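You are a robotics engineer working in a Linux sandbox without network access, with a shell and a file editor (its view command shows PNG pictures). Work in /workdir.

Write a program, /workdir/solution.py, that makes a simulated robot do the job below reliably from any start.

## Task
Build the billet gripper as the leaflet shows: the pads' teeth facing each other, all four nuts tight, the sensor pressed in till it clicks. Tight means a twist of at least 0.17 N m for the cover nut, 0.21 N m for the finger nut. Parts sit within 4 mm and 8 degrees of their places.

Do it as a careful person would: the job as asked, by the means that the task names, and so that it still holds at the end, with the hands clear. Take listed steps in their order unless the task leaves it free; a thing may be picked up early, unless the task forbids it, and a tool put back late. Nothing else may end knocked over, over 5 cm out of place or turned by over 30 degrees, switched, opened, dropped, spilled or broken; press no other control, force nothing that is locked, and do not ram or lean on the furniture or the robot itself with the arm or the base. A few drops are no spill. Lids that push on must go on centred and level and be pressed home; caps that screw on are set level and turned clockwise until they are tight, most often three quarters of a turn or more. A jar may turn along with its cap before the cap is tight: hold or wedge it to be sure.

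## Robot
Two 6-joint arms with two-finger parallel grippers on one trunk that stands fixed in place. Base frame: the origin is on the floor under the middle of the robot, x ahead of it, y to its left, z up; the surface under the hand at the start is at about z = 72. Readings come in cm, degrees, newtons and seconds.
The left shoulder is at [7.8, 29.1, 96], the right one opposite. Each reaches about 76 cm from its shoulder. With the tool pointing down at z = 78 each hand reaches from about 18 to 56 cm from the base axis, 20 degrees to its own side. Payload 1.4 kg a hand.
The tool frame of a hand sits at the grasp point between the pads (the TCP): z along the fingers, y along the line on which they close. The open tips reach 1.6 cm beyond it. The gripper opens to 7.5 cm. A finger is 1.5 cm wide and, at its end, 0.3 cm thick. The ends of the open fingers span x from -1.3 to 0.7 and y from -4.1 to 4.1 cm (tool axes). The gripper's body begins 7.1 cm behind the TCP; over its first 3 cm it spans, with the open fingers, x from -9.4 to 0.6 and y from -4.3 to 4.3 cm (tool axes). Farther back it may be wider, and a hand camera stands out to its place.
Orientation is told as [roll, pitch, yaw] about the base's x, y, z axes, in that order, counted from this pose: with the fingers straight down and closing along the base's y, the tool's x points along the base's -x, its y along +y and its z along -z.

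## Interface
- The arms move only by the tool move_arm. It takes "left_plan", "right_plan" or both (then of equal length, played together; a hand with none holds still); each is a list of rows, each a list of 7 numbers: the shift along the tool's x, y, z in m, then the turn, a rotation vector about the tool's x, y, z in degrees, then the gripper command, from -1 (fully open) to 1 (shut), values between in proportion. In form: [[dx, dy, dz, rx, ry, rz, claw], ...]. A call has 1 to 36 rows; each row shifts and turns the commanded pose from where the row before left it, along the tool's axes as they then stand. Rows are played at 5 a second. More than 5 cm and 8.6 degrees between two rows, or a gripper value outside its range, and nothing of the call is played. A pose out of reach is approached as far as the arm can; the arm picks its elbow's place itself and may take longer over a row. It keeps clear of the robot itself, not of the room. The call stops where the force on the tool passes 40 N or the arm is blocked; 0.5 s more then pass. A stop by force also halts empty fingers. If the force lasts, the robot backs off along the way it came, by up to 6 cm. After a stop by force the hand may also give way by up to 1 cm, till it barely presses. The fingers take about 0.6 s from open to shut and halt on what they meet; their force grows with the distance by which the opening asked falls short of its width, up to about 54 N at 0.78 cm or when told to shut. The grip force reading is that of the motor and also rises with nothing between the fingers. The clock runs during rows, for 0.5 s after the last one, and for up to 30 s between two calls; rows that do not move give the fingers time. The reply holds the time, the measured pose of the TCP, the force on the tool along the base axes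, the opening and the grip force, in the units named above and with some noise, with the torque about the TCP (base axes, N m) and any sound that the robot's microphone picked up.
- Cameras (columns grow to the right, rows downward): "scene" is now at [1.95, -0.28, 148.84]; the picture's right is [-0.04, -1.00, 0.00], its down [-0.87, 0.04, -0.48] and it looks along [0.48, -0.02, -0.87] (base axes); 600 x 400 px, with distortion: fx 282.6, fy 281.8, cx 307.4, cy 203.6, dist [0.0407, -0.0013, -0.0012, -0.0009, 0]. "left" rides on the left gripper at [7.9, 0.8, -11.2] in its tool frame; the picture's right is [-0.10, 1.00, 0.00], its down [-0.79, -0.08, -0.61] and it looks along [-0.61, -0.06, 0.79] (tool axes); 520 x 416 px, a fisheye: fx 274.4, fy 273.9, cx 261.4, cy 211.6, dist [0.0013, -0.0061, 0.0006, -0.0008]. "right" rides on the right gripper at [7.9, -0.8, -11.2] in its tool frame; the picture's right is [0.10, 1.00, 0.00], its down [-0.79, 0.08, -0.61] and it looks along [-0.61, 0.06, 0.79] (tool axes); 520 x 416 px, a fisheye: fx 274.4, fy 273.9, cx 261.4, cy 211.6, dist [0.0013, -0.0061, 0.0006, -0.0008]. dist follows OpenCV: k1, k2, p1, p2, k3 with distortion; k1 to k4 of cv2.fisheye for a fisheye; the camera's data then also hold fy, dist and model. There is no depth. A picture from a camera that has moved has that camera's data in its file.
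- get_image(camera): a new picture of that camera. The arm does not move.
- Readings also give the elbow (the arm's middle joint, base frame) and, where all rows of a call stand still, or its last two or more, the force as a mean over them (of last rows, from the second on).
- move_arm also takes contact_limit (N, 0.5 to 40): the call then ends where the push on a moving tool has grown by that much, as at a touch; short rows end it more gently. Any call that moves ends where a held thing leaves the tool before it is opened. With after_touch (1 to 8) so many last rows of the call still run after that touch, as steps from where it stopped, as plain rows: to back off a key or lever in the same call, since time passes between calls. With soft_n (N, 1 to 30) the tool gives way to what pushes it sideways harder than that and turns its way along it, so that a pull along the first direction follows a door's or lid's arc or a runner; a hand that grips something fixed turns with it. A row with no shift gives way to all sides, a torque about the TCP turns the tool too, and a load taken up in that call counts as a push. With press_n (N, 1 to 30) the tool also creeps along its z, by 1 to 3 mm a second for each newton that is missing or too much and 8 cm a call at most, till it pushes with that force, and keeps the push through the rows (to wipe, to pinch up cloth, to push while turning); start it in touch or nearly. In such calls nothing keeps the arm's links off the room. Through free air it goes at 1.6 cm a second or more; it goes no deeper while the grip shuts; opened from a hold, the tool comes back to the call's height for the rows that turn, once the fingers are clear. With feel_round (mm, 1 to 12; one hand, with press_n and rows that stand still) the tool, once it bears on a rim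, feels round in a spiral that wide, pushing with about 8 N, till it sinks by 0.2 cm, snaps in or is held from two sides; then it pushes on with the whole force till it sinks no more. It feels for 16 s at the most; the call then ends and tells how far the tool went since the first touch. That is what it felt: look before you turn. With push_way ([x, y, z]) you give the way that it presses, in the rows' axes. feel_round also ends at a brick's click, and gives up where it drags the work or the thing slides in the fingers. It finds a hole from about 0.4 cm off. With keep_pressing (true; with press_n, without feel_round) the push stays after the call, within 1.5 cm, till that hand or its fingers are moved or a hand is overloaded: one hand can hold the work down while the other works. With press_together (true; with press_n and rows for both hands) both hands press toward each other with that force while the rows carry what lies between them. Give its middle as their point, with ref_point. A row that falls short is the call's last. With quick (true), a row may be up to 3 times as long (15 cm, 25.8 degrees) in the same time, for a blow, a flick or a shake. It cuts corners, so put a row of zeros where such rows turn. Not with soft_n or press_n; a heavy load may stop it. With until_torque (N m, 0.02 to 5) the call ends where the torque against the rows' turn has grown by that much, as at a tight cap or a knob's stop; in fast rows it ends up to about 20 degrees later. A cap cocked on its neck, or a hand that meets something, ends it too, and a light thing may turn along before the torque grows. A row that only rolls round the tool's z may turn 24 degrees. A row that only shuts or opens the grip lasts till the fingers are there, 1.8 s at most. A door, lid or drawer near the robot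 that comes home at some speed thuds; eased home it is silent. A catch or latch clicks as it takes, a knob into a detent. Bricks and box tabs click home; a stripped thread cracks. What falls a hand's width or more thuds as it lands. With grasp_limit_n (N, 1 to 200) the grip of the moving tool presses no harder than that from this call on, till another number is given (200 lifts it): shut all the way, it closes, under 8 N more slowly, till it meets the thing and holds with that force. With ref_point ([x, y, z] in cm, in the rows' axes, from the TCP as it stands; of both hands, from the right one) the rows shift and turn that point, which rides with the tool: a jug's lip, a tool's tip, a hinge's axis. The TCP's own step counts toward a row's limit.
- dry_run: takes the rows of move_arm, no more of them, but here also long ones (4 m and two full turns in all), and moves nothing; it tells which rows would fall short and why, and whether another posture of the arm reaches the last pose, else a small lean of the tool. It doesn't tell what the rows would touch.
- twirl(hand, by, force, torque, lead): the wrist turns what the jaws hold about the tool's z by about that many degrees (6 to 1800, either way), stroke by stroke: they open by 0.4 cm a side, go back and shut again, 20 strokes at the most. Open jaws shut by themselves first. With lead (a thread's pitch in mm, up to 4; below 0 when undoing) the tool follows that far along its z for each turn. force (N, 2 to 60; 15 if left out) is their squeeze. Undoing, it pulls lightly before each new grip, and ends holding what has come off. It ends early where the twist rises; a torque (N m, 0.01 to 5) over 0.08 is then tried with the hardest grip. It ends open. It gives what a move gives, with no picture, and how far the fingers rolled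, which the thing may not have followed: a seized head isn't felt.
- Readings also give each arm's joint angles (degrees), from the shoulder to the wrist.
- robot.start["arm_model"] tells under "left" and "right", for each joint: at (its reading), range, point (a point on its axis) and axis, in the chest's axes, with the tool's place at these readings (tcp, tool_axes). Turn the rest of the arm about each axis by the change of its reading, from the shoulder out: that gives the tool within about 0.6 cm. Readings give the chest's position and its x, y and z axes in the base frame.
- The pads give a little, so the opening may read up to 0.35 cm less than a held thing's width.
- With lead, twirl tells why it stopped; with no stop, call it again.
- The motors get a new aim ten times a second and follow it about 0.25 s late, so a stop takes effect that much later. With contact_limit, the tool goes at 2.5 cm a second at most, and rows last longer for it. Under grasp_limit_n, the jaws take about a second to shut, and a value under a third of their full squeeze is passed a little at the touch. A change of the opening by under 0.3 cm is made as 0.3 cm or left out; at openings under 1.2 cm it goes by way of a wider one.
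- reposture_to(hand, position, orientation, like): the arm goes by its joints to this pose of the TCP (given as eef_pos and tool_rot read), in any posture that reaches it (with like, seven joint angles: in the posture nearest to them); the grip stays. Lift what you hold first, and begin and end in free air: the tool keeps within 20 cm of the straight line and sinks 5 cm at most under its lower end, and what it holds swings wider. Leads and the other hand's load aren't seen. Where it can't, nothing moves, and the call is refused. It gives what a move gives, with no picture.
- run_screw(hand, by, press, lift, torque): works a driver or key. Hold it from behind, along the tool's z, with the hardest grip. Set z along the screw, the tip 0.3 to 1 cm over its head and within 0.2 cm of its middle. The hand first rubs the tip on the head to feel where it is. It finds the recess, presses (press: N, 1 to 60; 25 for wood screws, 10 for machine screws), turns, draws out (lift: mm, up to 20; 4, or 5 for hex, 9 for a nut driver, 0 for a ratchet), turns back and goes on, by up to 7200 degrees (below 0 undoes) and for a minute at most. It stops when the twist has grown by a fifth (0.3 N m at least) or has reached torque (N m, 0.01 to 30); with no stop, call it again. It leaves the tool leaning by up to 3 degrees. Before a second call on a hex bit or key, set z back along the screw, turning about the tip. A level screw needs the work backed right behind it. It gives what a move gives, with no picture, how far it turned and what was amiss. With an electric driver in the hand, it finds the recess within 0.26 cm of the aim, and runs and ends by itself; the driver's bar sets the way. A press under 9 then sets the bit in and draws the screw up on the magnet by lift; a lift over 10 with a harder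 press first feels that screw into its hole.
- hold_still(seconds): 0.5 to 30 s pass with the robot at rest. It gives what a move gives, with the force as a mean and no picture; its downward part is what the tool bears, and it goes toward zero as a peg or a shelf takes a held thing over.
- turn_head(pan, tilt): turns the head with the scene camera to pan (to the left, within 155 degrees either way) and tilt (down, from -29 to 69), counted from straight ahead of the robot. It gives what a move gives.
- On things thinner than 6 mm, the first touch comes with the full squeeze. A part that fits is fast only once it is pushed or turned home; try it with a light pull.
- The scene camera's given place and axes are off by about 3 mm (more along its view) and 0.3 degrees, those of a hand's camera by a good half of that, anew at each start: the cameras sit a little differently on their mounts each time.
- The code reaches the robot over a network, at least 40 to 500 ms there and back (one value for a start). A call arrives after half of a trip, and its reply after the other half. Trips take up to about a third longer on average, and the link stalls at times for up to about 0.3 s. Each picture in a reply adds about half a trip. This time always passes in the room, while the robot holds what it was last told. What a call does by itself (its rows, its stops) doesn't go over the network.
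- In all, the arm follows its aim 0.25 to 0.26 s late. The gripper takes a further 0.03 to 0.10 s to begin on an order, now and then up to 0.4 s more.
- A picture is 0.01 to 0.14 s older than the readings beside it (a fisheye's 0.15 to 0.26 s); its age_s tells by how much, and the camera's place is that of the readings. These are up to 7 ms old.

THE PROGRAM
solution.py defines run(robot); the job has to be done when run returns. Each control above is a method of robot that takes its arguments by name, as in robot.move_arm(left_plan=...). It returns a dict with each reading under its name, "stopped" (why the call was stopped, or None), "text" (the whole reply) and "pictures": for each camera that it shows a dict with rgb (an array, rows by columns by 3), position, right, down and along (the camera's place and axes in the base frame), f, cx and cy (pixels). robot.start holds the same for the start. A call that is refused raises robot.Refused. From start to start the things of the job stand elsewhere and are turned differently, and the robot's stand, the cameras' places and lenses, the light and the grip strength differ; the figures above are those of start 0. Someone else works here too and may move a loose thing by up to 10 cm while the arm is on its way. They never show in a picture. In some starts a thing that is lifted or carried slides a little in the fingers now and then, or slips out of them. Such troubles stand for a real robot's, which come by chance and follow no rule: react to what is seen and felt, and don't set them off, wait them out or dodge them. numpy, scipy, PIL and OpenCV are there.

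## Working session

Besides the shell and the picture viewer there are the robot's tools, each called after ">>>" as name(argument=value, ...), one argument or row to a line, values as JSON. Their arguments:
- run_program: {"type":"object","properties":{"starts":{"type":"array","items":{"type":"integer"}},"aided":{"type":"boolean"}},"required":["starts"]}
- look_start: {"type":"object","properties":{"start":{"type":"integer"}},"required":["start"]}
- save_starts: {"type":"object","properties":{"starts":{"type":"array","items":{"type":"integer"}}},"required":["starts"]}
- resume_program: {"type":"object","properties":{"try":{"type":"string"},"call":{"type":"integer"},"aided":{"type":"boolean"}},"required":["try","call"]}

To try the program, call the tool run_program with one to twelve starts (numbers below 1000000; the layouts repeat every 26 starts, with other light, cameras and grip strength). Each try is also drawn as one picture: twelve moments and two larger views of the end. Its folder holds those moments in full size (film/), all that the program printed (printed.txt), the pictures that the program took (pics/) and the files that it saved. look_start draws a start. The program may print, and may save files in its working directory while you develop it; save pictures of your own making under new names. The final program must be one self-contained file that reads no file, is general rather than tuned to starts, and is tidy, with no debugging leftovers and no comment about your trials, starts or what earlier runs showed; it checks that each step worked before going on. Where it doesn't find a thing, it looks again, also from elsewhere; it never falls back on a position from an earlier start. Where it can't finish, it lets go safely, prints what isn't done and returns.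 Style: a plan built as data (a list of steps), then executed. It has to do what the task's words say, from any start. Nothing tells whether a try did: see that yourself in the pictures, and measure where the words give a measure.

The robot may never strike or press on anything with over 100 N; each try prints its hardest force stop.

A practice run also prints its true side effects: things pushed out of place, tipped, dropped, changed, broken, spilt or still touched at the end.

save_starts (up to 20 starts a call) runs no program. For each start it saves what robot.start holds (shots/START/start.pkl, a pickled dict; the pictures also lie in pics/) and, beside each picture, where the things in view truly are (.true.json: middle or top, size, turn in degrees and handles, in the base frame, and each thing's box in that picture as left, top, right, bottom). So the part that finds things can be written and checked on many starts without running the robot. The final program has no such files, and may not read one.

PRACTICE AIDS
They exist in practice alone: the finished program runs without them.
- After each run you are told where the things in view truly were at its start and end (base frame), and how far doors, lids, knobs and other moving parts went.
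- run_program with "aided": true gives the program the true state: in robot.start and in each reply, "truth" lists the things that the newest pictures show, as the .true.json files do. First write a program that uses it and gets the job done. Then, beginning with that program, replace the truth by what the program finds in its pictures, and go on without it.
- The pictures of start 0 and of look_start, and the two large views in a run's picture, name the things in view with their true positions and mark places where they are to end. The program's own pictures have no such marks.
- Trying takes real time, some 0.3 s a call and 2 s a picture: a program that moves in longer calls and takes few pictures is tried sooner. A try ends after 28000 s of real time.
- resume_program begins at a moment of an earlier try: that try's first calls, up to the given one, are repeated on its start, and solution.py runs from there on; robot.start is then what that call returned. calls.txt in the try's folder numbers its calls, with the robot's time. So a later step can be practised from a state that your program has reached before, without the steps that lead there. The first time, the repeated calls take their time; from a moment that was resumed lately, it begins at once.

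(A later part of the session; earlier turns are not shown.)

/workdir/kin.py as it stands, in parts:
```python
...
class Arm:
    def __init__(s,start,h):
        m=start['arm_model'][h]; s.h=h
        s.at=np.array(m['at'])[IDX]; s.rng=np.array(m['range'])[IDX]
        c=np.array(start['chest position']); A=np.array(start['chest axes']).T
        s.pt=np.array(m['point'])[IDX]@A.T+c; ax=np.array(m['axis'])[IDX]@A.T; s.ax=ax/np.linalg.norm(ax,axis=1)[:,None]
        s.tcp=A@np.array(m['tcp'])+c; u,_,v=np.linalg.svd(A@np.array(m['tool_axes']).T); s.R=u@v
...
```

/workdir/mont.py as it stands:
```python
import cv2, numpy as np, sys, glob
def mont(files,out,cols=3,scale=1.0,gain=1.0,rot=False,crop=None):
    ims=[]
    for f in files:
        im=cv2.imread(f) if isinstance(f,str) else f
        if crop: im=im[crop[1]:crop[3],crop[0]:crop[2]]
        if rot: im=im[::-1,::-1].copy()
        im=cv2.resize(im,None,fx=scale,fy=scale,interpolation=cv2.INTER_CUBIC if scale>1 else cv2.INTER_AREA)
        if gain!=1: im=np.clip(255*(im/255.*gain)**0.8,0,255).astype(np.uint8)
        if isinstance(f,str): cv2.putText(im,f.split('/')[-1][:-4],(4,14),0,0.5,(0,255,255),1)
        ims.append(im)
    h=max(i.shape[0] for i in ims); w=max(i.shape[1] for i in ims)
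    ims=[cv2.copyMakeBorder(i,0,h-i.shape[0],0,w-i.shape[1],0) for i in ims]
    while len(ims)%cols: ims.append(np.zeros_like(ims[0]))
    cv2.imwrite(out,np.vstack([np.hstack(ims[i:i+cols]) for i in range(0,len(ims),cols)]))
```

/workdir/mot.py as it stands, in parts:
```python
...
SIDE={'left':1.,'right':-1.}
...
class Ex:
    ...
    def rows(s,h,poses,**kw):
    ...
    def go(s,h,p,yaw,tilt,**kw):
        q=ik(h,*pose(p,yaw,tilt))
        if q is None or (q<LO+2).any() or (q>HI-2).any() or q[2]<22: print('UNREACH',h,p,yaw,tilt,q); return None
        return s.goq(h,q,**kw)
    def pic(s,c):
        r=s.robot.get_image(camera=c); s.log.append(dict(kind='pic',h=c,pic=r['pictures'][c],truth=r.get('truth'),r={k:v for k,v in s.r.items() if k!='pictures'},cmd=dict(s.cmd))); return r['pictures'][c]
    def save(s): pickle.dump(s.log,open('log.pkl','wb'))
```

View /workdir/v/a.png

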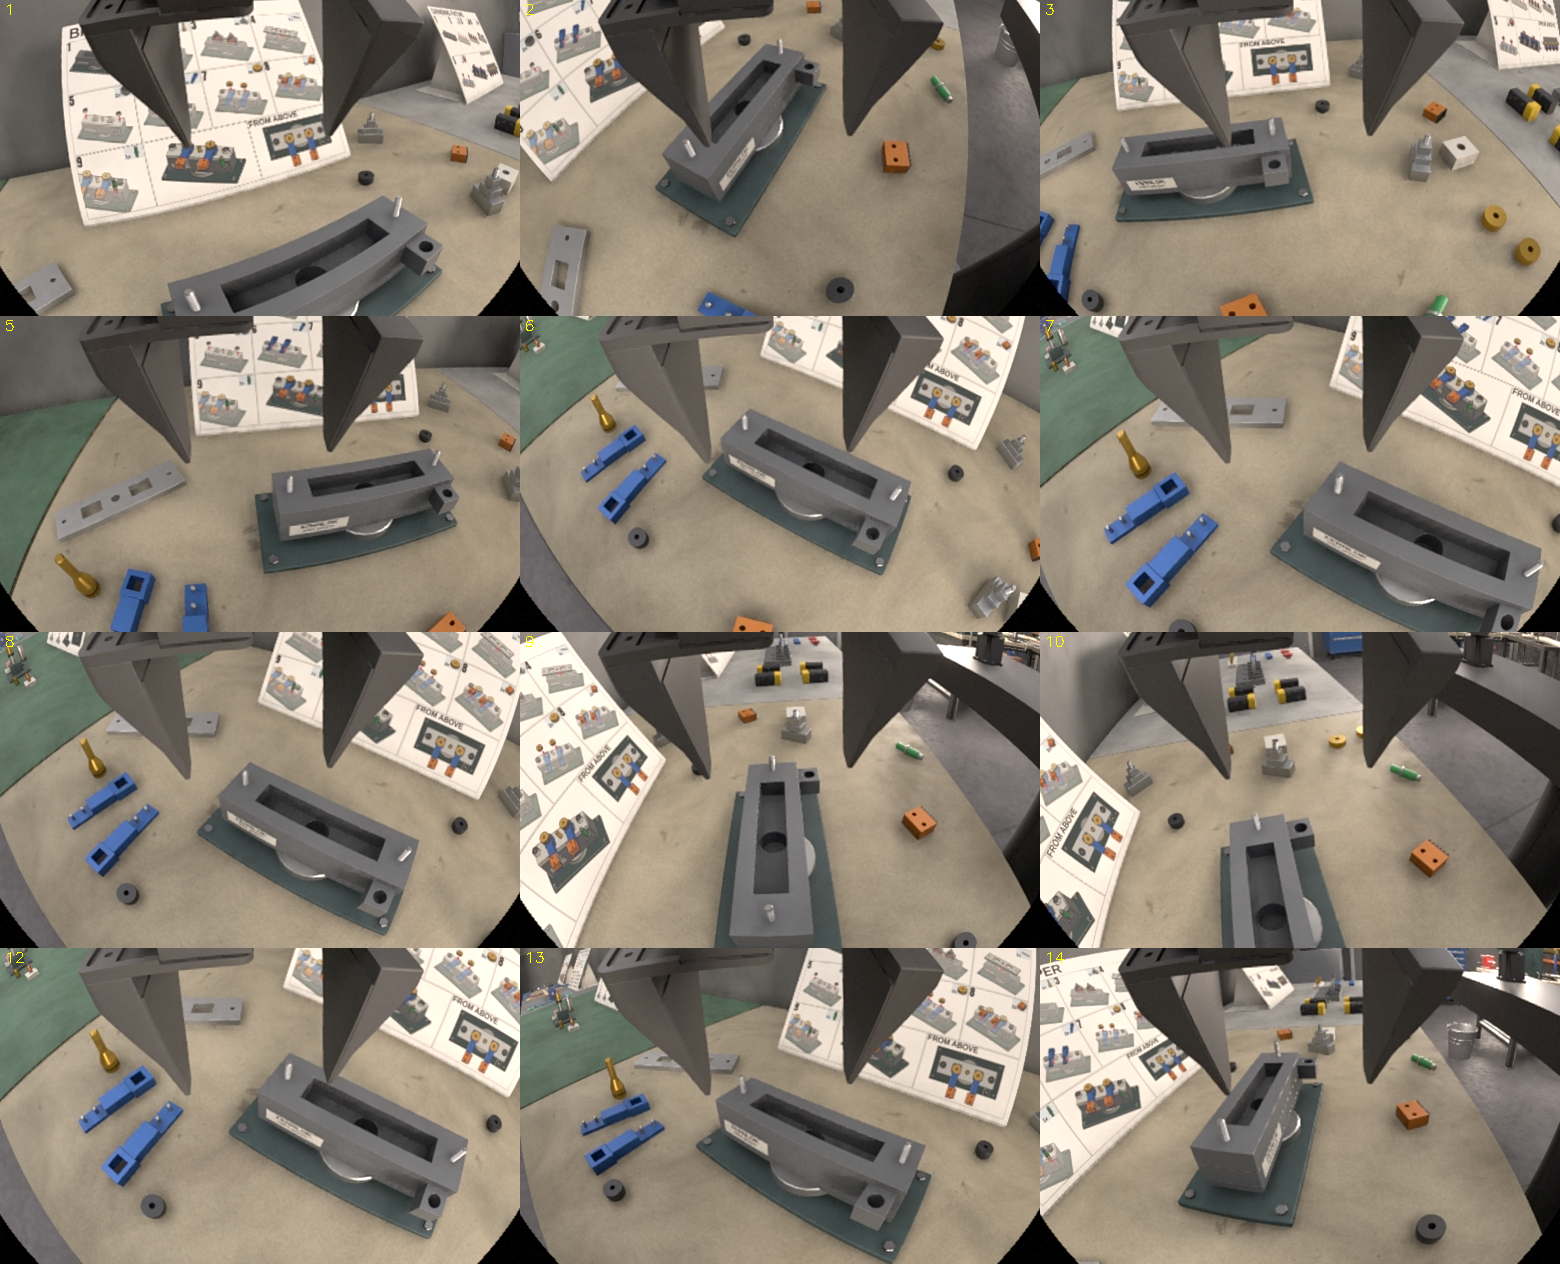

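View /workdir/v/b.png

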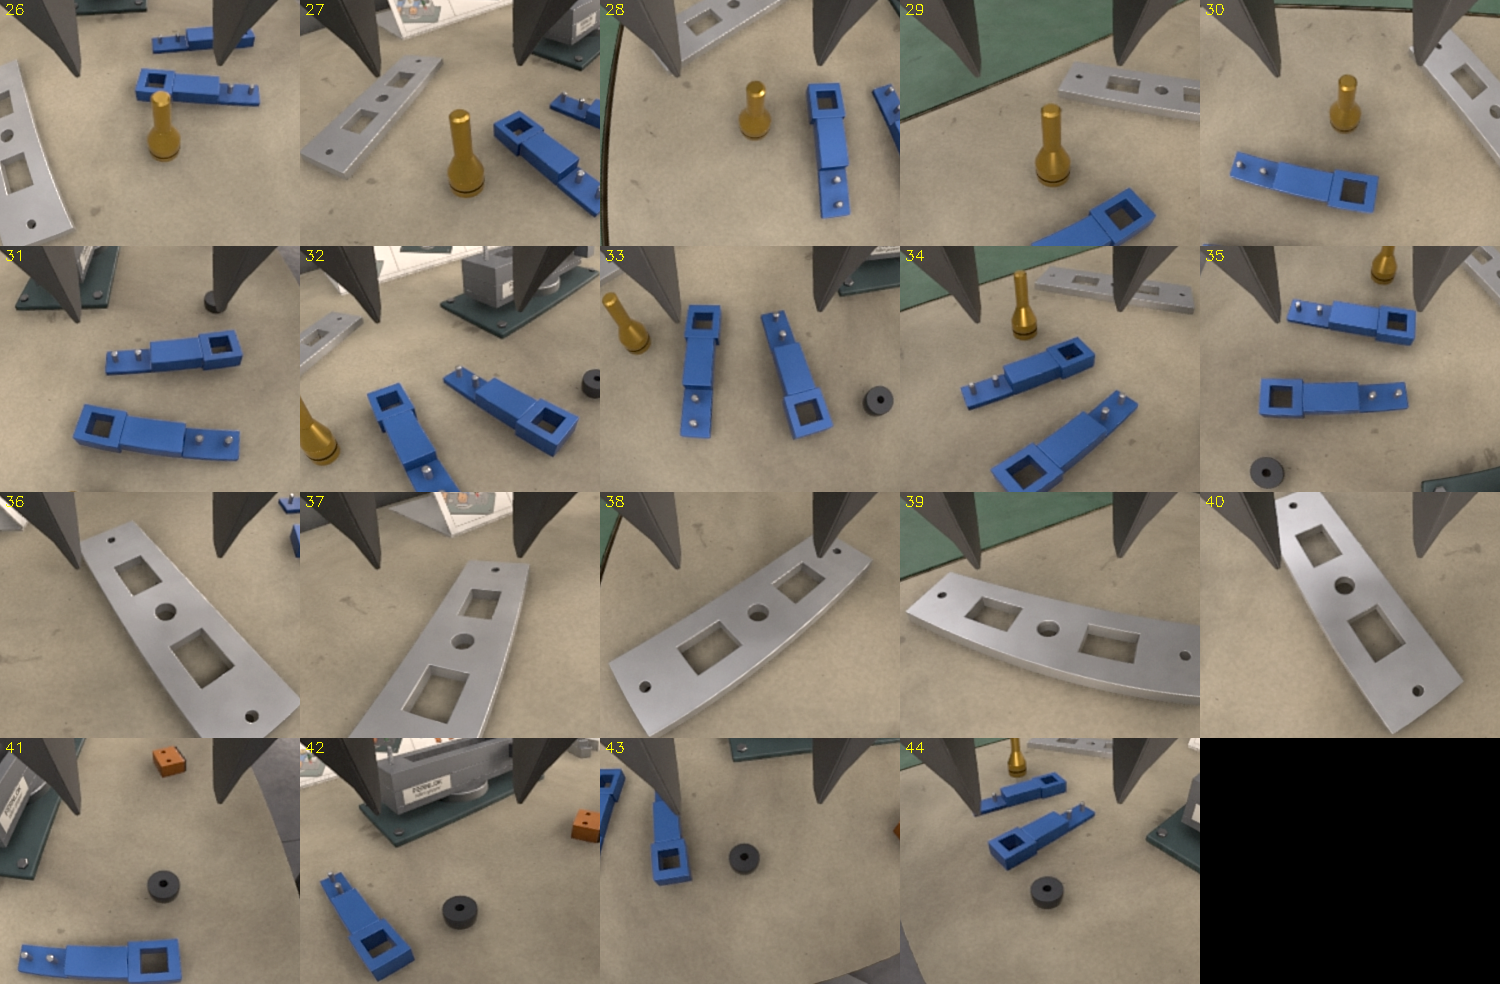

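```bash
cd /workdir; cat > ds.py <<'E'
from mont import *
from mot import *
def load(run): return [e for e in pickle.load(open(f'runs/{run}/log.pkl','rb')) if e['kind']=='pic']
def im(L,i,crop=None):
    a=L[i]['pic']['rgb'][:,:,::-1]
    if L[i]['h']!='scene': a=a[::-1,::-1]
    if crop: a=a[crop[1]:crop[3],crop[0]:crop[2]]
    a=a.copy(); cv2.putText(a,str(i),(4,12),0,0.4,(0,255,255),1); return a
E
python3 -c "
from ds import *
L=load('006_start0')
mont([im(L,i,(190,250,340,390)) for i in range(70,99)],'v/b.png',gain=1.3,cols=6,scale=1.75)
mont([im(L,i,(0,0,600,300)) for i in (0,4,11,18,48,55)],'v/a.png',gain=1.5,cols=2,scale=1.3)
"
```

```text
(no output)
```

View /workdir/v/b.png

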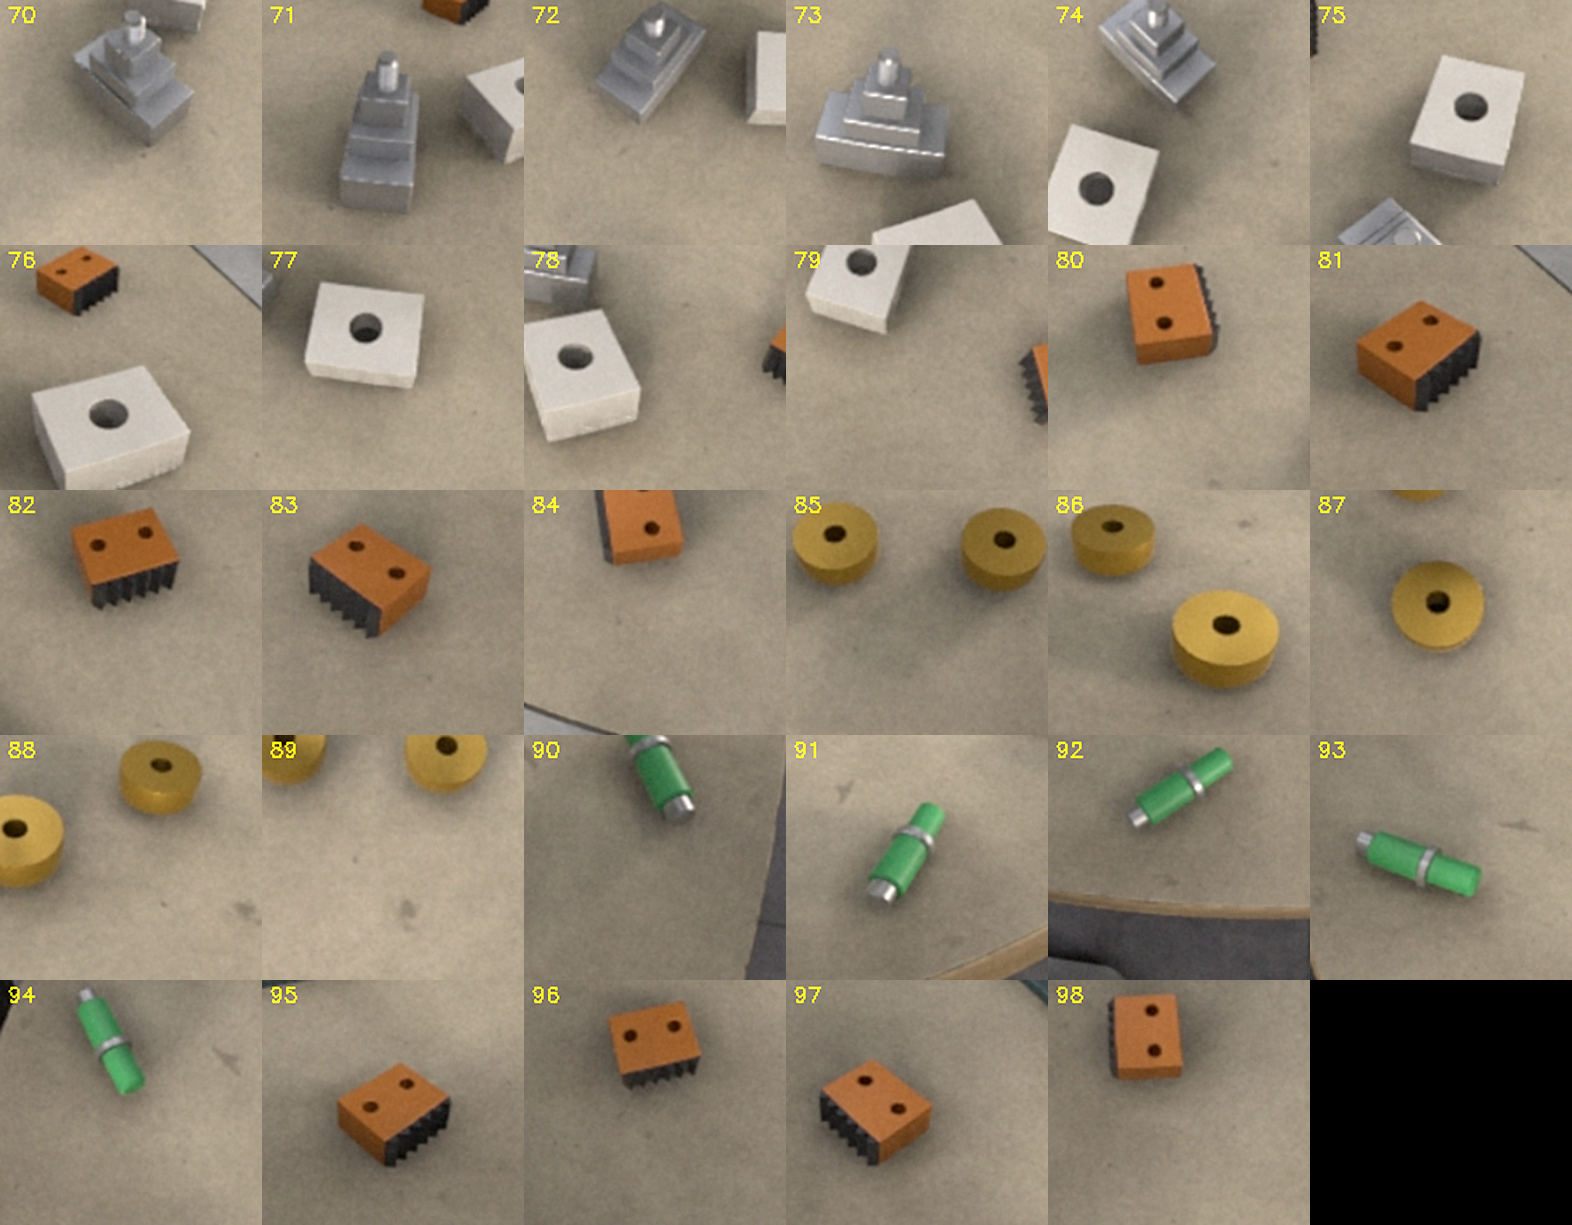

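View /workdir/v/a.png

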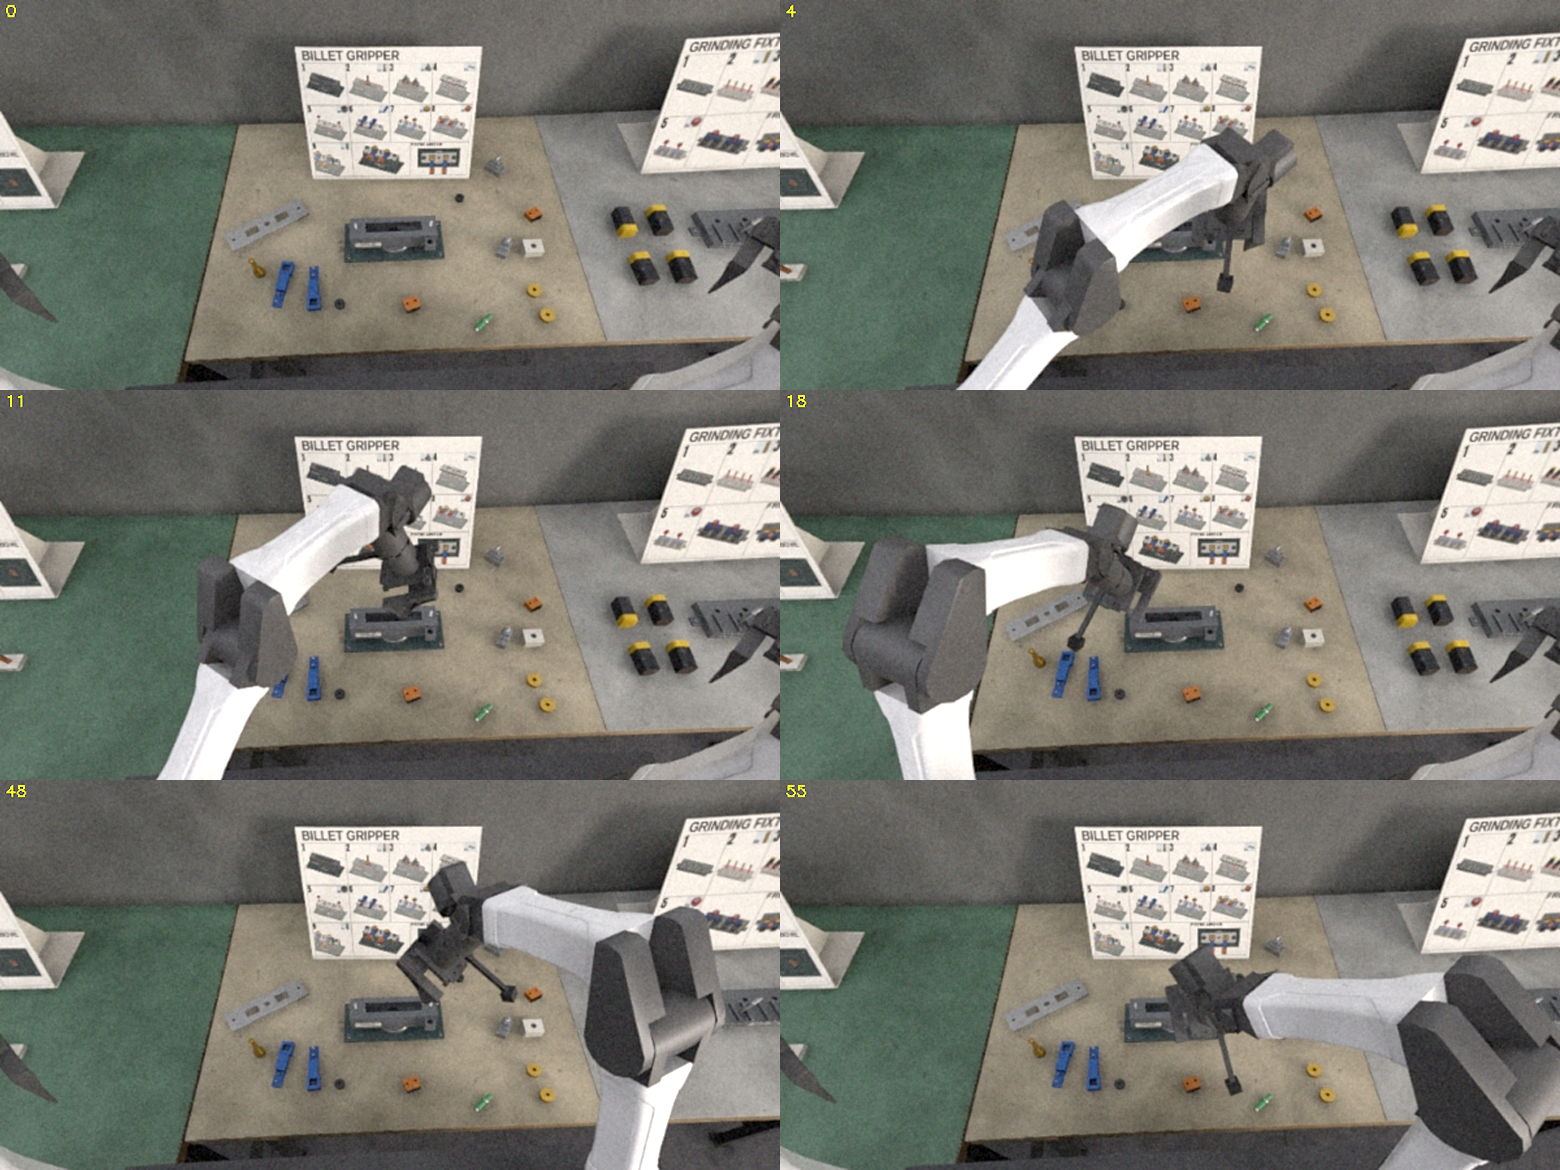

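```bash
cd /workdir; python3 -c "
from ds import *
L=load('006_start0')
def z(i,c,s):
    a=L[i]['pic']['rgb'][::-1,::-1,::-1][c[1]:c[3],c[0]:c[2]]
    a=cv2.resize(a,None,fx=s,fy=s,interpolation=cv2.INTER_CUBIC); a=np.clip(255*(a/255.*1.8)**0.8,0,255).astype(np.uint8)
    for x in range(0,c[2]-c[0],20): cv2.putText(a,str(x+c[0]),(x*s,10),0,0.35,(0,0,255),1); cv2.line(a,(x*s,0),(x*s,16),(0,0,255))
    for y in range(0,c[3]-c[1],20): cv2.putText(a,str(y+c[1]),(0,y*s),0,0.35,(0,0,255),1); cv2.line(a,(0,y*s),(16,y*s),(0,0,255))
    return a
mont([z(8,(180,220,440,416),3),z(3,(60,200,320,396),3),z(14,(100,190,360,386),3),z(9,(140,220,400,416),3)],'v/a.png',cols=2)
mont([z(70,(220,245,310,340),5),z(71,(215,275,305,375),5),z(73,(200,270,290,360),5),z(72,(220,240,310,330),5),z(74,(210,225,300,320),5),z(76,(120,270,210,360),5)],'v/b.png',cols=3)
"
```

```text
(no output)
```

View /workdir/v/a.png

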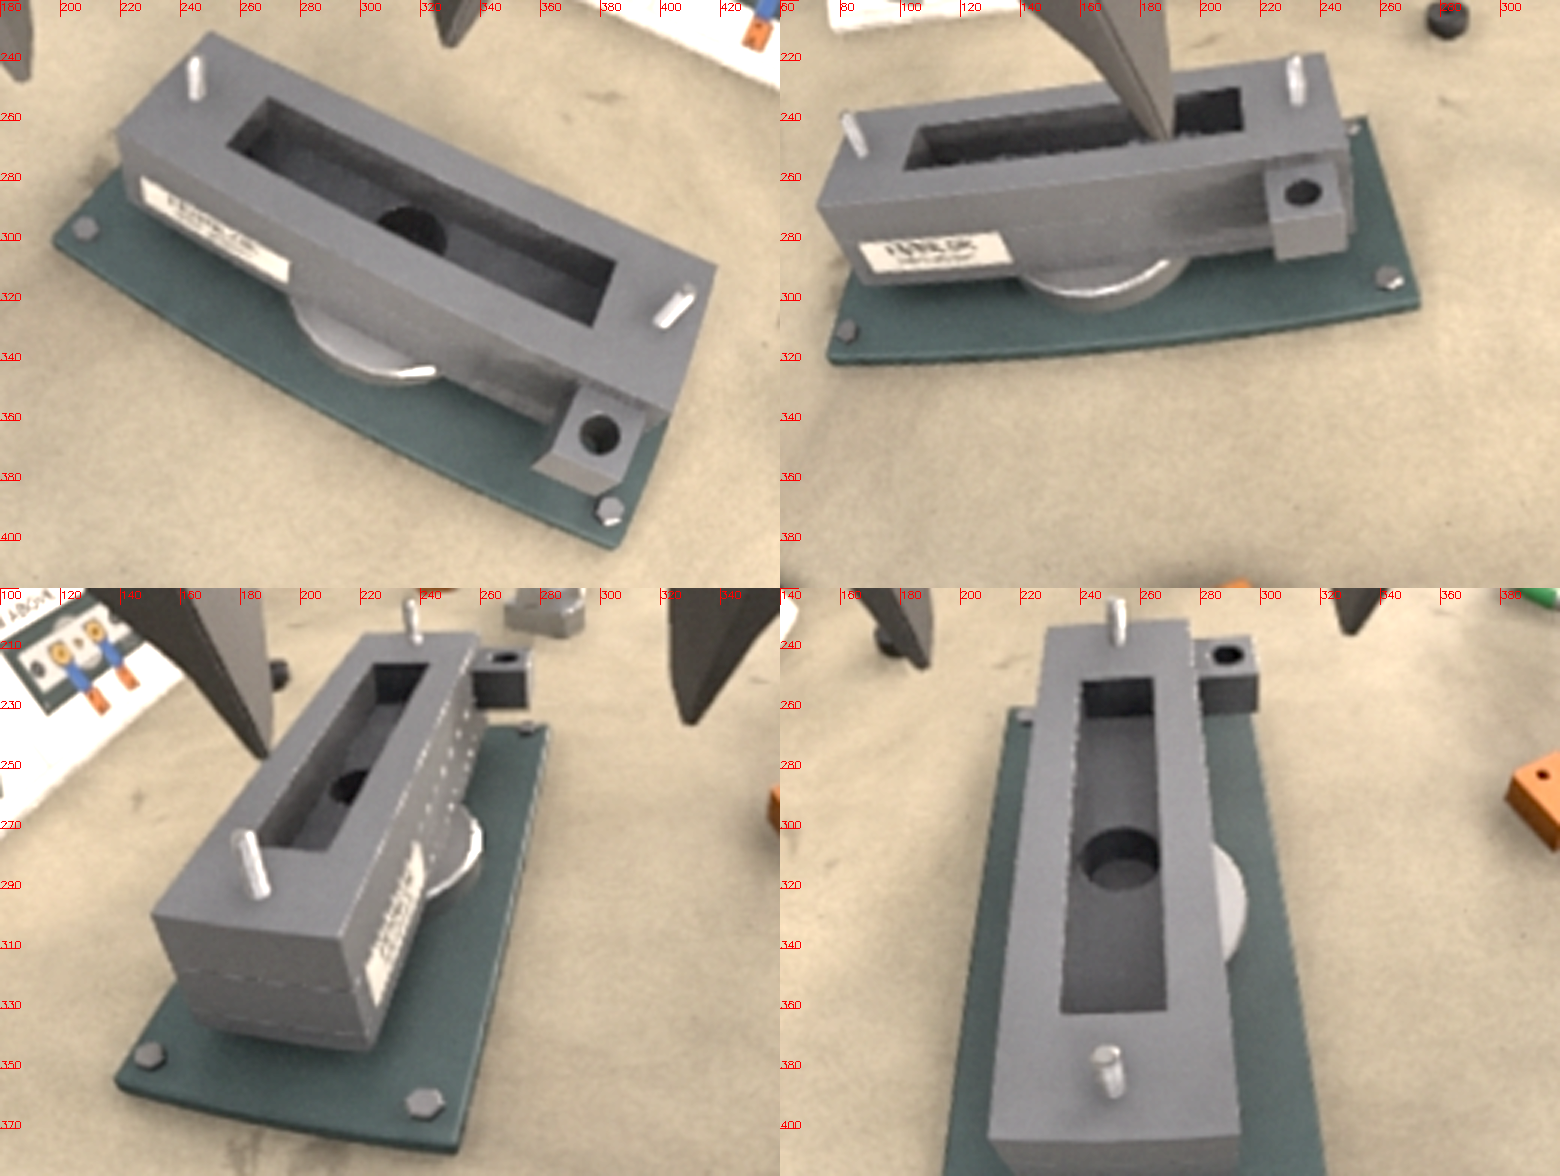

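View /workdir/v/b.png

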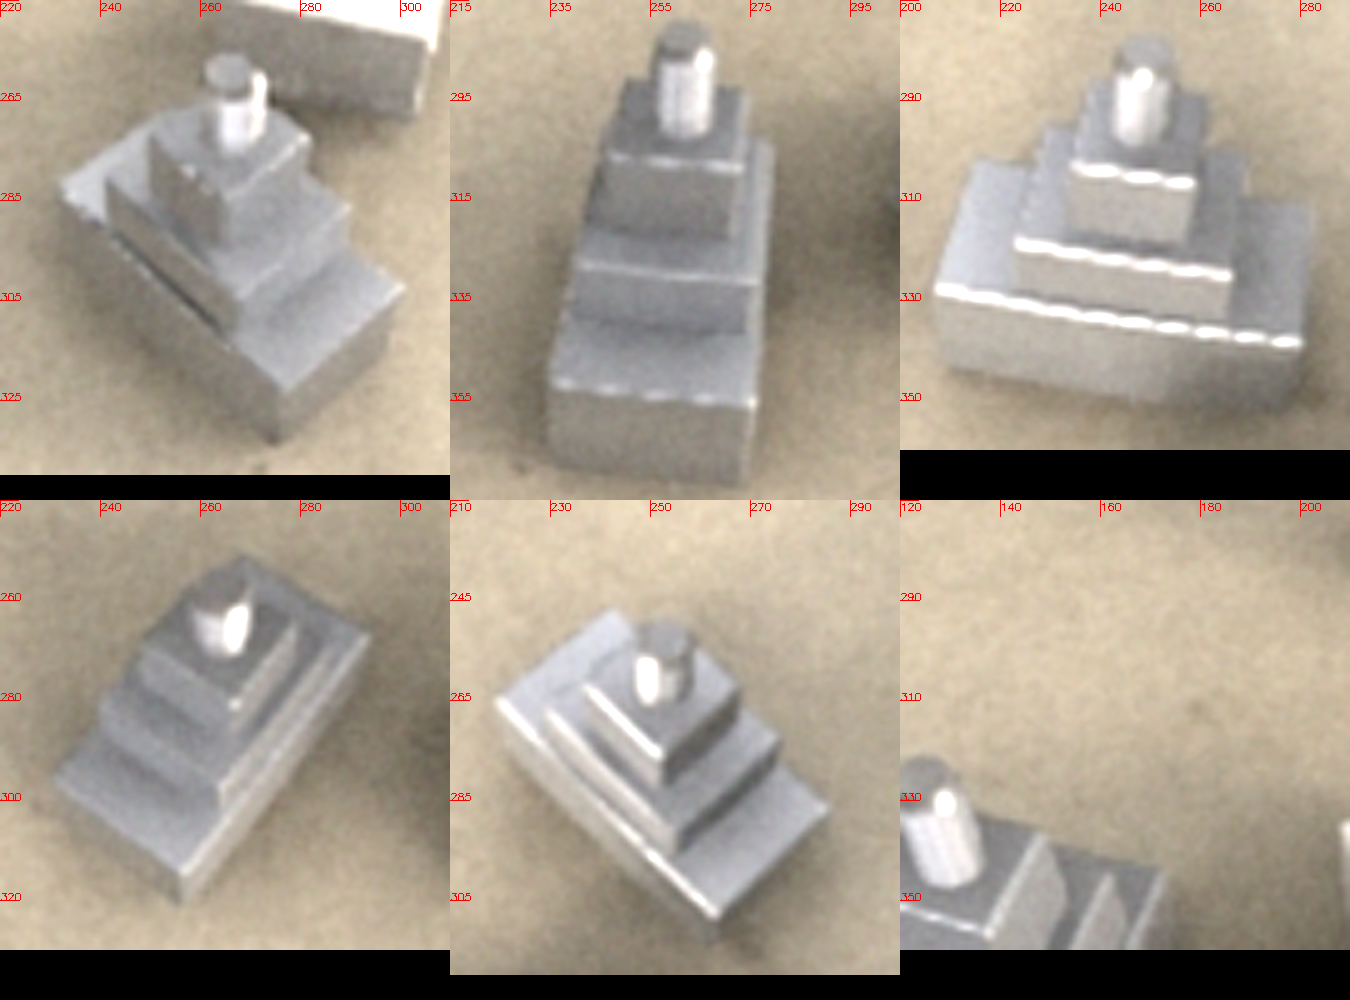

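```bash
cd /workdir; cat > vis.py <<'E'
import numpy as np, cv2
from scipy.spatial.transform import Rotation as Rot
def TT(p=(0,0,0),R=np.eye(3)):
    T=np.eye(4); T[:3,:3]=R; T[:3,3]=p; return T
def inv(T): return TT(-T[:3,:3].T@T[:3,3],T[:3,:3].T)
def app(T,P): return np.asarray(P)@T[:3,:3].T+T[:3,3]
def ex(d): return TT(d[:3],cv2.Rodrigues(np.array(d[3:],float))[0])
def lg(T): return np.r_[T[:3,3],Rot.from_matrix(T[:3,:3]).as_rotvec()]
def planar(x,y,z,yaw): return ex([x,y,z,0,0,np.radians(yaw)])
class Model:
    def __init__(s,step=0.25,counts=None):
        s.P=[];s.T=[];s.solids=[];s.cones=[];s.step=step;s.counts=counts;s.made=[]
    def count(s,l):
        n=s.counts[len(s.made)] if s.counts else max(1,int(round(l/s.step))); s.made.append(n); return n
    def line(s,a,b):
        a,b=np.array(a,float),np.array(b,float); l=np.linalg.norm(b-a); n=s.count(l)
        s.P.append(a+np.outer((np.arange(n)+1)/(n+1),b-a)); s.T.append(np.tile((b-a)/l,(n,1)))
    def rect(s,x0,x1,y0,y1,z):
        c=[(x0,y0,z),(x1,y0,z),(x1,y1,z),(x0,y1,z)]
        for i in range(4): s.line(c[i],c[i-1])
    def ring(s,x,y,r,z):
        n=s.count(max(2*np.pi*r,12*s.step)); a=np.arange(n)*2*np.pi/n
        s.P.append(np.c_[x+r*np.cos(a),y+r*np.sin(a),np.full(n,z)]); s.T.append(np.c_[-np.sin(a),np.cos(a),0*a])
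    def block(s,x0,x1,y0,y1,z0,z1):
        s.solids.append(np.array([[1,0,0,x1],[-1,0,0,-x0],[0,1,0,y1],[0,-1,0,-y0],[0,0,1,z1],[0,0,-1,-z0]],float))
    def box(s,x0,x1,y0,y1,z0,z1,foot=True):
        s.block(x0,x1,y0,y1,z0,z1); s.rect(x0,x1,y0,y1,z1)
        if foot: s.rect(x0,x1,y0,y1,z0)
        for x in(x0,x1):
            for y in(y0,y1): s.line((x,y,z0),(x,y,z1))
    def cyl(s,x,y,r0,z0,z1,r1=None,top=True,foot=True):
        r1=r0 if r1 is None else r1; k=(r0-r1)/(z1-z0); a=np.arange(16)*np.pi/8
        side=np.c_[np.cos(a),np.sin(a),np.full(16,k),0.98*r0+k*z0+x*np.cos(a)+y*np.sin(a)]
        s.solids.append(np.r_[side,[[0,0,1,z1],[0,0,-1,-z0]]]); n=s.count(z1-z0); s.cones.append((x,y,r0,k,z0,z0+(np.arange(n)+.5)/n*(z1-z0)))
        if top: s.ring(x,y,r1,z1)
        if foot: s.ring(x,y,r0,z0)
    def done(s):
        s.P=np.vstack(s.P); s.T=np.vstack(s.T); return s
    def edges(s,eye):
        P,T=[s.P],[s.T]
        for x,y,r0,k,z0,z in s.cones:
            d=np.hypot(eye[0]-x,eye[1]-y); b=np.arctan2(eye[1]-y,eye[0]-x); w=np.arccos(np.clip((r0-k*(eye[2]-z0))/d,-1,1))
            for a in(b-w,b+w):
                r=r0-k*(z-z0); P.append(np.c_[x+r*np.cos(a),y+r*np.sin(a),z]); T.append(np.tile(np.array([-k*np.cos(a),-k*np.sin(a),1])/np.hypot(1,k),(len(z),1)))
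        return np.vstack(P),np.vstack(T)
    def hides(s,P,eye,grow=-0.015):
        hid=np.zeros(len(P),bool); D=eye-P
        for S in s.solids:
            num=S[:,3]+grow-P@S[:,:3].T; den=D@S[:,:3].T; t=num/np.where(np.abs(den)<1e-9,1e-9,den)
            hid|=np.where(den<0,t,0).max(1)<np.where(den>=0,t,1).min(1)
        return hid
class Pic:
    def __init__(s,p):
        u,_,v=np.linalg.svd(np.array([p['right'],p['down'],p['along']],float).T); s.T=TT(p['position'],u@v)
        s.f=np.array([p['f'],p.get('fy',p['f'])]); s.c=np.array([p['cx'],p['cy']]); s.d=np.array(p['dist'],float); s.fish=p['model']=='fisheye'
        s.rgb=np.asarray(p['rgb']); s.img=cv2.GaussianBlur(s.rgb.astype(np.float32),(0,0),0.6)
    def proj(s,Q):
        if s.fish:
            r=np.hypot(Q[...,0],Q[...,1]); t=np.arctan2(r,Q[...,2]); t2=t*t
            return s.c+s.f*Q[...,:2]*(t*(1+t2*(s.d[0]+t2*(s.d[1]+t2*(s.d[2]+t2*s.d[3]))))/np.maximum(r,1e-9))[...,None]
        z=np.maximum(Q[...,2],1e-3); x,y=Q[...,0]/z,Q[...,1]/z; r=np.minimum(x*x+y*y,9); k=1+r*(s.d[0]+r*(s.d[1]+r*s.d[4]))
        return s.c+s.f*np.stack([x*k+2*s.d[2]*x*y+s.d[3]*(r+2*x*x),y*k+s.d[2]*(r+2*y*y)+2*s.d[3]*x*y],-1)
    def at(s,uv,img=None):
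        uv=uv.astype(np.float32); return cv2.remap(s.img if img is None else img,uv[...,0],uv[...,1],cv2.INTER_LINEAR,borderMode=cv2.BORDER_REPLICATE)
    def inside(s,uv):
        h,w=s.rgb.shape[:2]; ok=(uv[:,0]>3)&(uv[:,0]<w-4)&(uv[:,1]>3)&(uv[:,1]<h-4)
        return ok&(np.linalg.norm(uv-s.c,axis=1)<272) if s.fish else ok
def sample(pic,model,T,others=()):
    eye=inv(T)[:3,3]; P,D=model.edges(eye); Q=app(T,P); uv=pic.proj(Q)
    ok=pic.inside(uv)&(Q[:,2]>1)&~model.hides(P,eye)
    for m,To,grow in others:
        Ti=inv(To); ok&=~m.hides(app(Ti,Q),Ti[:3,3],grow)
    t=(pic.proj(app(T,P+0.01*D))-uv)*100; l=np.linalg.norm(t,axis=1); t/=np.maximum(l,1e-9)[:,None]
    return P,uv,np.c_[-t[:,1],t[:,0]],ok,np.minimum(l*model.step,3)/3
def profiles(pic,uv,n,reach):
    d=np.arange(-reach-.5,reach+.75,.5); t=np.c_[n[:,1],-n[:,0]]
    X=uv[:,None]+d[None,:,None]*n[:,None]; I=sum(pic.at(X+k*t[:,None]) for k in(-1,0,1))/3
    along=(pic.at(X+t[:,None])-pic.at(X-t[:,None]))[:,1:-1]/2; G=I[:,2:]-I[:,:-2]
    lum=I[:,1:-1].mean(2)+30
    def mag(G):
        m=G.mean(2,keepdims=True); return np.sqrt(m[...,0]**2+2*((G-m)**2).sum(2))/lum
    return d[1:-1],np.maximum(mag(G)-0.7*mag(along),0)
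def peaks(d,g,floor=0.012):
    a,b,c=g[:,:-2],g[:,1:-1],g[:,2:]; pk=(b>=a)&(b>c)&(b>floor)
    return d[1:-1]+0.25*np.clip((a-c)/np.minimum(a-2*b+c,-1e-9),-1,1),np.where(pk,b*b/(b*b+0.04**2),0)
def assign(pos,st,shift,sig):
    w=st*np.exp(-0.5*((pos-shift[:,None])/sig)**2); W=w.sum(1)
    return (w*pos).sum(1)/np.maximum(W,1e-9),W/(W+0.25)
def fit(pic,model,T,T0,L0,others=(),sigs=(4,2.5,1.5,1,0.7,0.7)):
    for sig in sigs:
        P,uv,n,ok,dens=sample(pic,model,T,others); P,uv,n,dens=P[ok],uv[ok],n[ok],dens[ok]
        if len(P)<8: return T,np.zeros((6,6)),0,0
        pos,st=peaks(*profiles(pic,uv,n,np.ceil(2.5*sig+1)))
        J=np.stack([((pic.proj(app(T@ex(e*1e-4),P))-uv)*n).sum(1)*1e4 for e in np.eye(6)],1)
        e0=lg(inv(T0)@T); x=np.zeros(6)
        for _ in range(4):
            y,w=assign(pos,st,J@x,sig); W=w*dens/sig**2; L=J.T@(J*W[:,None]); x=np.linalg.solve(L+L0,J.T@(W*y)-L0@e0)
        T=T@ex(x)
    return T,L,(w*dens).sum()/dens.sum(),dens.sum()
def grad(pic):
    if not hasattr(pic,'tens'):
        lum=pic.img.mean(2,keepdims=True); C=np.concatenate([lum,1.41*(pic.img-lum)],2)
        gx,gy=[cv2.Sobel(C,cv2.CV_32F,*k)/8/(lum+30) for k in((1,0),(0,1))]
        a,b,c=[(gx*gx).sum(2),(gx*gy).sum(2),(gy*gy).sum(2)]; k=1/(a+c+0.035**2)
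        pic.tens=np.stack([(a-c)*k,2*b*k],-1)
    return pic.tens
def slide(pic,model,T,others,reach,blur=1.5):
    P,uv,n,ok,dens=sample(pic,model,T,others); uv,n,dens=uv[ok],n[ok],dens[ok]
    if len(uv)<8: return -1,T
    G=cv2.copyMakeBorder(cv2.GaussianBlur(grad(pic),(0,0),blur),reach,reach,reach,reach,cv2.BORDER_CONSTANT)
    ij=np.round(uv).astype(int); lo=ij.min(0); K=np.zeros((*(ij.max(0)-lo+1)[::-1],2),np.float32)
    np.add.at(K,((ij-lo)[:,1],(ij-lo)[:,0]),np.c_[n[:,0]**2-n[:,1]**2,2*n[:,0]*n[:,1]]*dens[:,None])
    S=cv2.matchTemplate(G[lo[1]:lo[1]+K.shape[0]+2*reach,lo[0]:lo[0]+K.shape[1]+2*reach],K,cv2.TM_CCORR)/dens.sum()
    _,best,_,at=cv2.minMaxLoc(S); sh=np.array(at)-reach
    c=app(T,P[ok].mean(0)); J=np.stack([(pic.proj(app(ex(np.r_[0,0,0,e*1e-4]),c))-pic.proj(c))*1e4 for e in np.eye(3)],1)
    return best,ex(np.r_[0,0,0,np.linalg.pinv(J)@sh])@T
def info(*s): 
    s=np.array(s,float); s[3:]=np.radians(s[3:]); return np.diag(1/s**2)
def draw(pic,items,others=(),scale=3,crop=None,gain=1.5):
    a=np.clip(255*(pic.rgb[:,:,::-1]/255.*gain)**0.8,0,255).astype(np.uint8); U=[]
    for m,T in items:
        P,uv,n,ok,_=sample(pic,m,T,others); U.append(uv[ok])
    U=np.vstack(U); h,w=a.shape[:2]
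    if crop is None: crop=(max(0,int(U[:,0].min())-12),max(0,int(U[:,1].min())-12),min(w,int(U[:,0].max())+12),min(h,int(U[:,1].max())+12)) if len(U) else (0,0,w,h)
    if scale>20: scale=scale/max(crop[2]-crop[0],crop[3]-crop[1])
    a=cv2.resize(a[crop[1]:crop[3],crop[0]:crop[2]],None,fx=scale,fy=scale,interpolation=cv2.INTER_CUBIC)
    for u in (U-crop[:2]+.5)*scale-.5: cv2.circle(a,(int(u[0]*16),int(u[1]*16)),16,(0,0,255),-1,cv2.LINE_AA,4)
    return a[::-1,::-1].copy() if pic.fish else a
E
cat > ba0.py <<'E'
from ds import *
from vis import *
from scipy.optimize import least_squares
L=load('006_start0')
# hand-picked corners in the zoomed views (panel pixel), for a first model
pan={8:((180,220),(0,0)),3:((60,200),(780,0)),14:((100,190),(0,588)),9:((140,220),(780,588))}
obs={8:dict(tBL=(210,31),tFL=(116,130),tBR=(716,268),tFR=(667,405),sBL=(268,97),sFL=(228,146),sBR=(616,264),sFR=(592,327),pFL=(53,239),pFR=(616,547),stL=(196,96),stR=(663,320),kH=(600,434),kFL=(555,458),kFR=(623,485),kbFL=(532,466),uL=(195,60),uR=(688,291)),
3:dict(tFL=(817,207),tBR=(1325,53),tFR=(1347,147),sBL=(920,127),sFL=(904,171),sBR=(1241,88),sFR=(1243,130),pFL=(828,358),pFR=(1420,303),pBR=(1367,118),stL=(862,152),stR=(1298,100),kH=(1303,193),kFL=(1270,218),kFR=(1342,211),kbFL=(1276,259),bFL=(860,284),uL=(846,115),uR=(1297,59)),
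14:dict(tBL=(152,914),tFL=(342,938),tBR=(364,634),tFR=(475,633),sBR=(372,663),sFR=(430,663),sFL=(330,851),pBL=(116,1078),pFL=(460,1145),pFR=(549,726),stL=(260,892),stR=(415,639),kH=(506,657),kFL=(529,671),kbFL=(528,708),bFL=(372,1050),uL=(245,836),uR=(410,603)),
9:dict(tBL=(989,1137),tFL=(1239,1135),tBR=(1047,627),tFR=(1188,620),sBL=(1061,1010),sFL=(1167,1010),sBR=(1082,681),sFR=(1153,678),pBR=(1009,708),stL=(1113,1088),stR=(1119,640),kH=(1227,655),kFL=(1258,672),kFR=(1252,636),kbFL=(1257,711),uL=(1106,1055),uR=(1116,602),bore=(1120,858))}
def pts(v):
    w,l,h,sw,sl,pw,pl,ph,st,sh,kx,ky,kz,kf,kl,kr,kb,bb,bz=v; l=10
    d=dict(kH=(kx,ky,kz),kFL=(kf,kl,kz),kFR=(kf,kr,kz),kbFL=(kf,kl,kb),bFL=(-w,l,bb),bore=(0,0,bz))
    for a,sx in(('B',1),('F',-1)):
        for b,sy in(('L',1),('R',-1)):
            d['t'+a+b]=(sx*w,sy*l,h); d['s'+a+b]=(sx*sw,sy*sl,h); d['p'+a+b]=(sx*pw,sy*pl,ph); d['st'+b]=(0,sy*st,h); d['u'+b]=(0,sy*st,h+sh)
    return d
pics={i:Pic(L[i]['pic']) for i in obs}
T0={i:inv(pics[i].T)@planar(51.5,-1,72,0) for i in obs}
def res(x):
    d=pts(x[:19]); r=[(x[7]-0.5)*100,x[1]-10]
    for k,i in enumerate(obs):
        T=T0[i]@ex(x[19+6*k:25+6*k])
        for n,u in obs[i].items():
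            uv=np.array([519,415])-((np.array(u)-pan[i][1]+.5)/3-.5+pan[i][0]); r+=list(pics[i].proj(app(T,np.array(d[n],float)))-uv)
    return r
s=least_squares(res,np.r_[2.8,10,6.4,1.3,6.5,5.5,11.7,.5,8.6,2,-4,-8,5,-5.3,-7,-9.5,3,2,4.4,np.zeros(24)],loss='soft_l1')
np.set_printoptions(precision=2,suppress=True,linewidth=150)
print(dict(zip('w,l,h,sw,sl,pw,pl,ph,st,sh,kx,ky,kz,kf,kl,kr,kb,bb,bz'.split(','),s.x[:19].round(2).tolist())),np.std(s.fun))
for k,i in enumerate(obs):
    T=T0[i]@ex(s.x[19+6*k:25+6*k]); d=lg(pics[i].T@T); print(d[:3],np.degrees(d[3:]))
E
python3 ba0.py
```

```text
{'w': 2.76, 'l': 10.0, 'h': 6.42, 'sw': 1.27, 'sl': 6.53, 'pw': 5.44, 'pl': 11.89, 'ph': 0.5, 'st': 8.67, 'sh': 1.92, 'kx': -4.13, 'ky': -8.25, 'kz': 5.86, 'kf': -5.21, 'kl': -7.1, 'kr': -9.44, 'kb': 3.99, 'bb': 1.99, 'bz': 4.41} 0.5081752574115137
[50.8  -0.57 71.83] [-0.08  1.48  3.23]
[49.97 -0.18 71.78] [-0.82  2.19  2.36]
[50.43 -0.37 71.69] [-0.44  2.71  3.01]
[50.19 -0.39 72.09] [0.05 1.93 2.91]
```

```bash
cd /workdir; cat > solution.py <<'E'
import sys; sys.path.insert(0,'/workdir')
from mot import *
def run(robot):
    x=Ex(robot)
    x.go('left',[22,52,97],50,0)
    x.go('right',[50,-15,100],10,50)
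    for p,yaw,tl in(([71,-9,104],0,66),([69,-13,92],5,55),([66,-3,88],15,45)):
        x.go('right',p,yaw,tl,hold=2); x.pic('right')
    x.go('right',[50,-25,100],10,40); x.go('right',[30,-40,97],0,0)
    x.go('left',[50,20,100],0,40)
    for p,yaw,tl in(([69,14,89],-5,50),([68,3,89],-15,48)):
        x.go('left',p,yaw,tl,hold=2); x.pic('left')
    x.go('left',[50,20,100],0,40)
    x.go('left',[36,6,92],0,0)
    x.go('right',[34,-22,95],90,40)
    x.go('right',[34,-12,94],90,45,hold=2)
    for yaw in(0,-90,-45,60):
        x.go('left',[36,8,92],yaw,0,hold=2); x.pic('right'); x.pic('scene')
    x.go('left',[36,8,92],0,0,hold=2)
    for c in(-1,-0.5,0,0.35,0.7,1):
        x.claw['left']=c; x.claw['right']=c
        for h in SIDE: r=x.rows(h,[x.cmd[h]]*4)
        print(c,r['left_opening'],r['right_opening'],r['left_gripper_force']); x.pic('left'); x.pic('right')
    x.claw['right']=-1;x.rows('right',[x.cmd['right']]*4)
    x.go('left',[36,8,92],-90,0,hold=2); x.pic('right')
    x.save()
E
```

```text
(no output)
```

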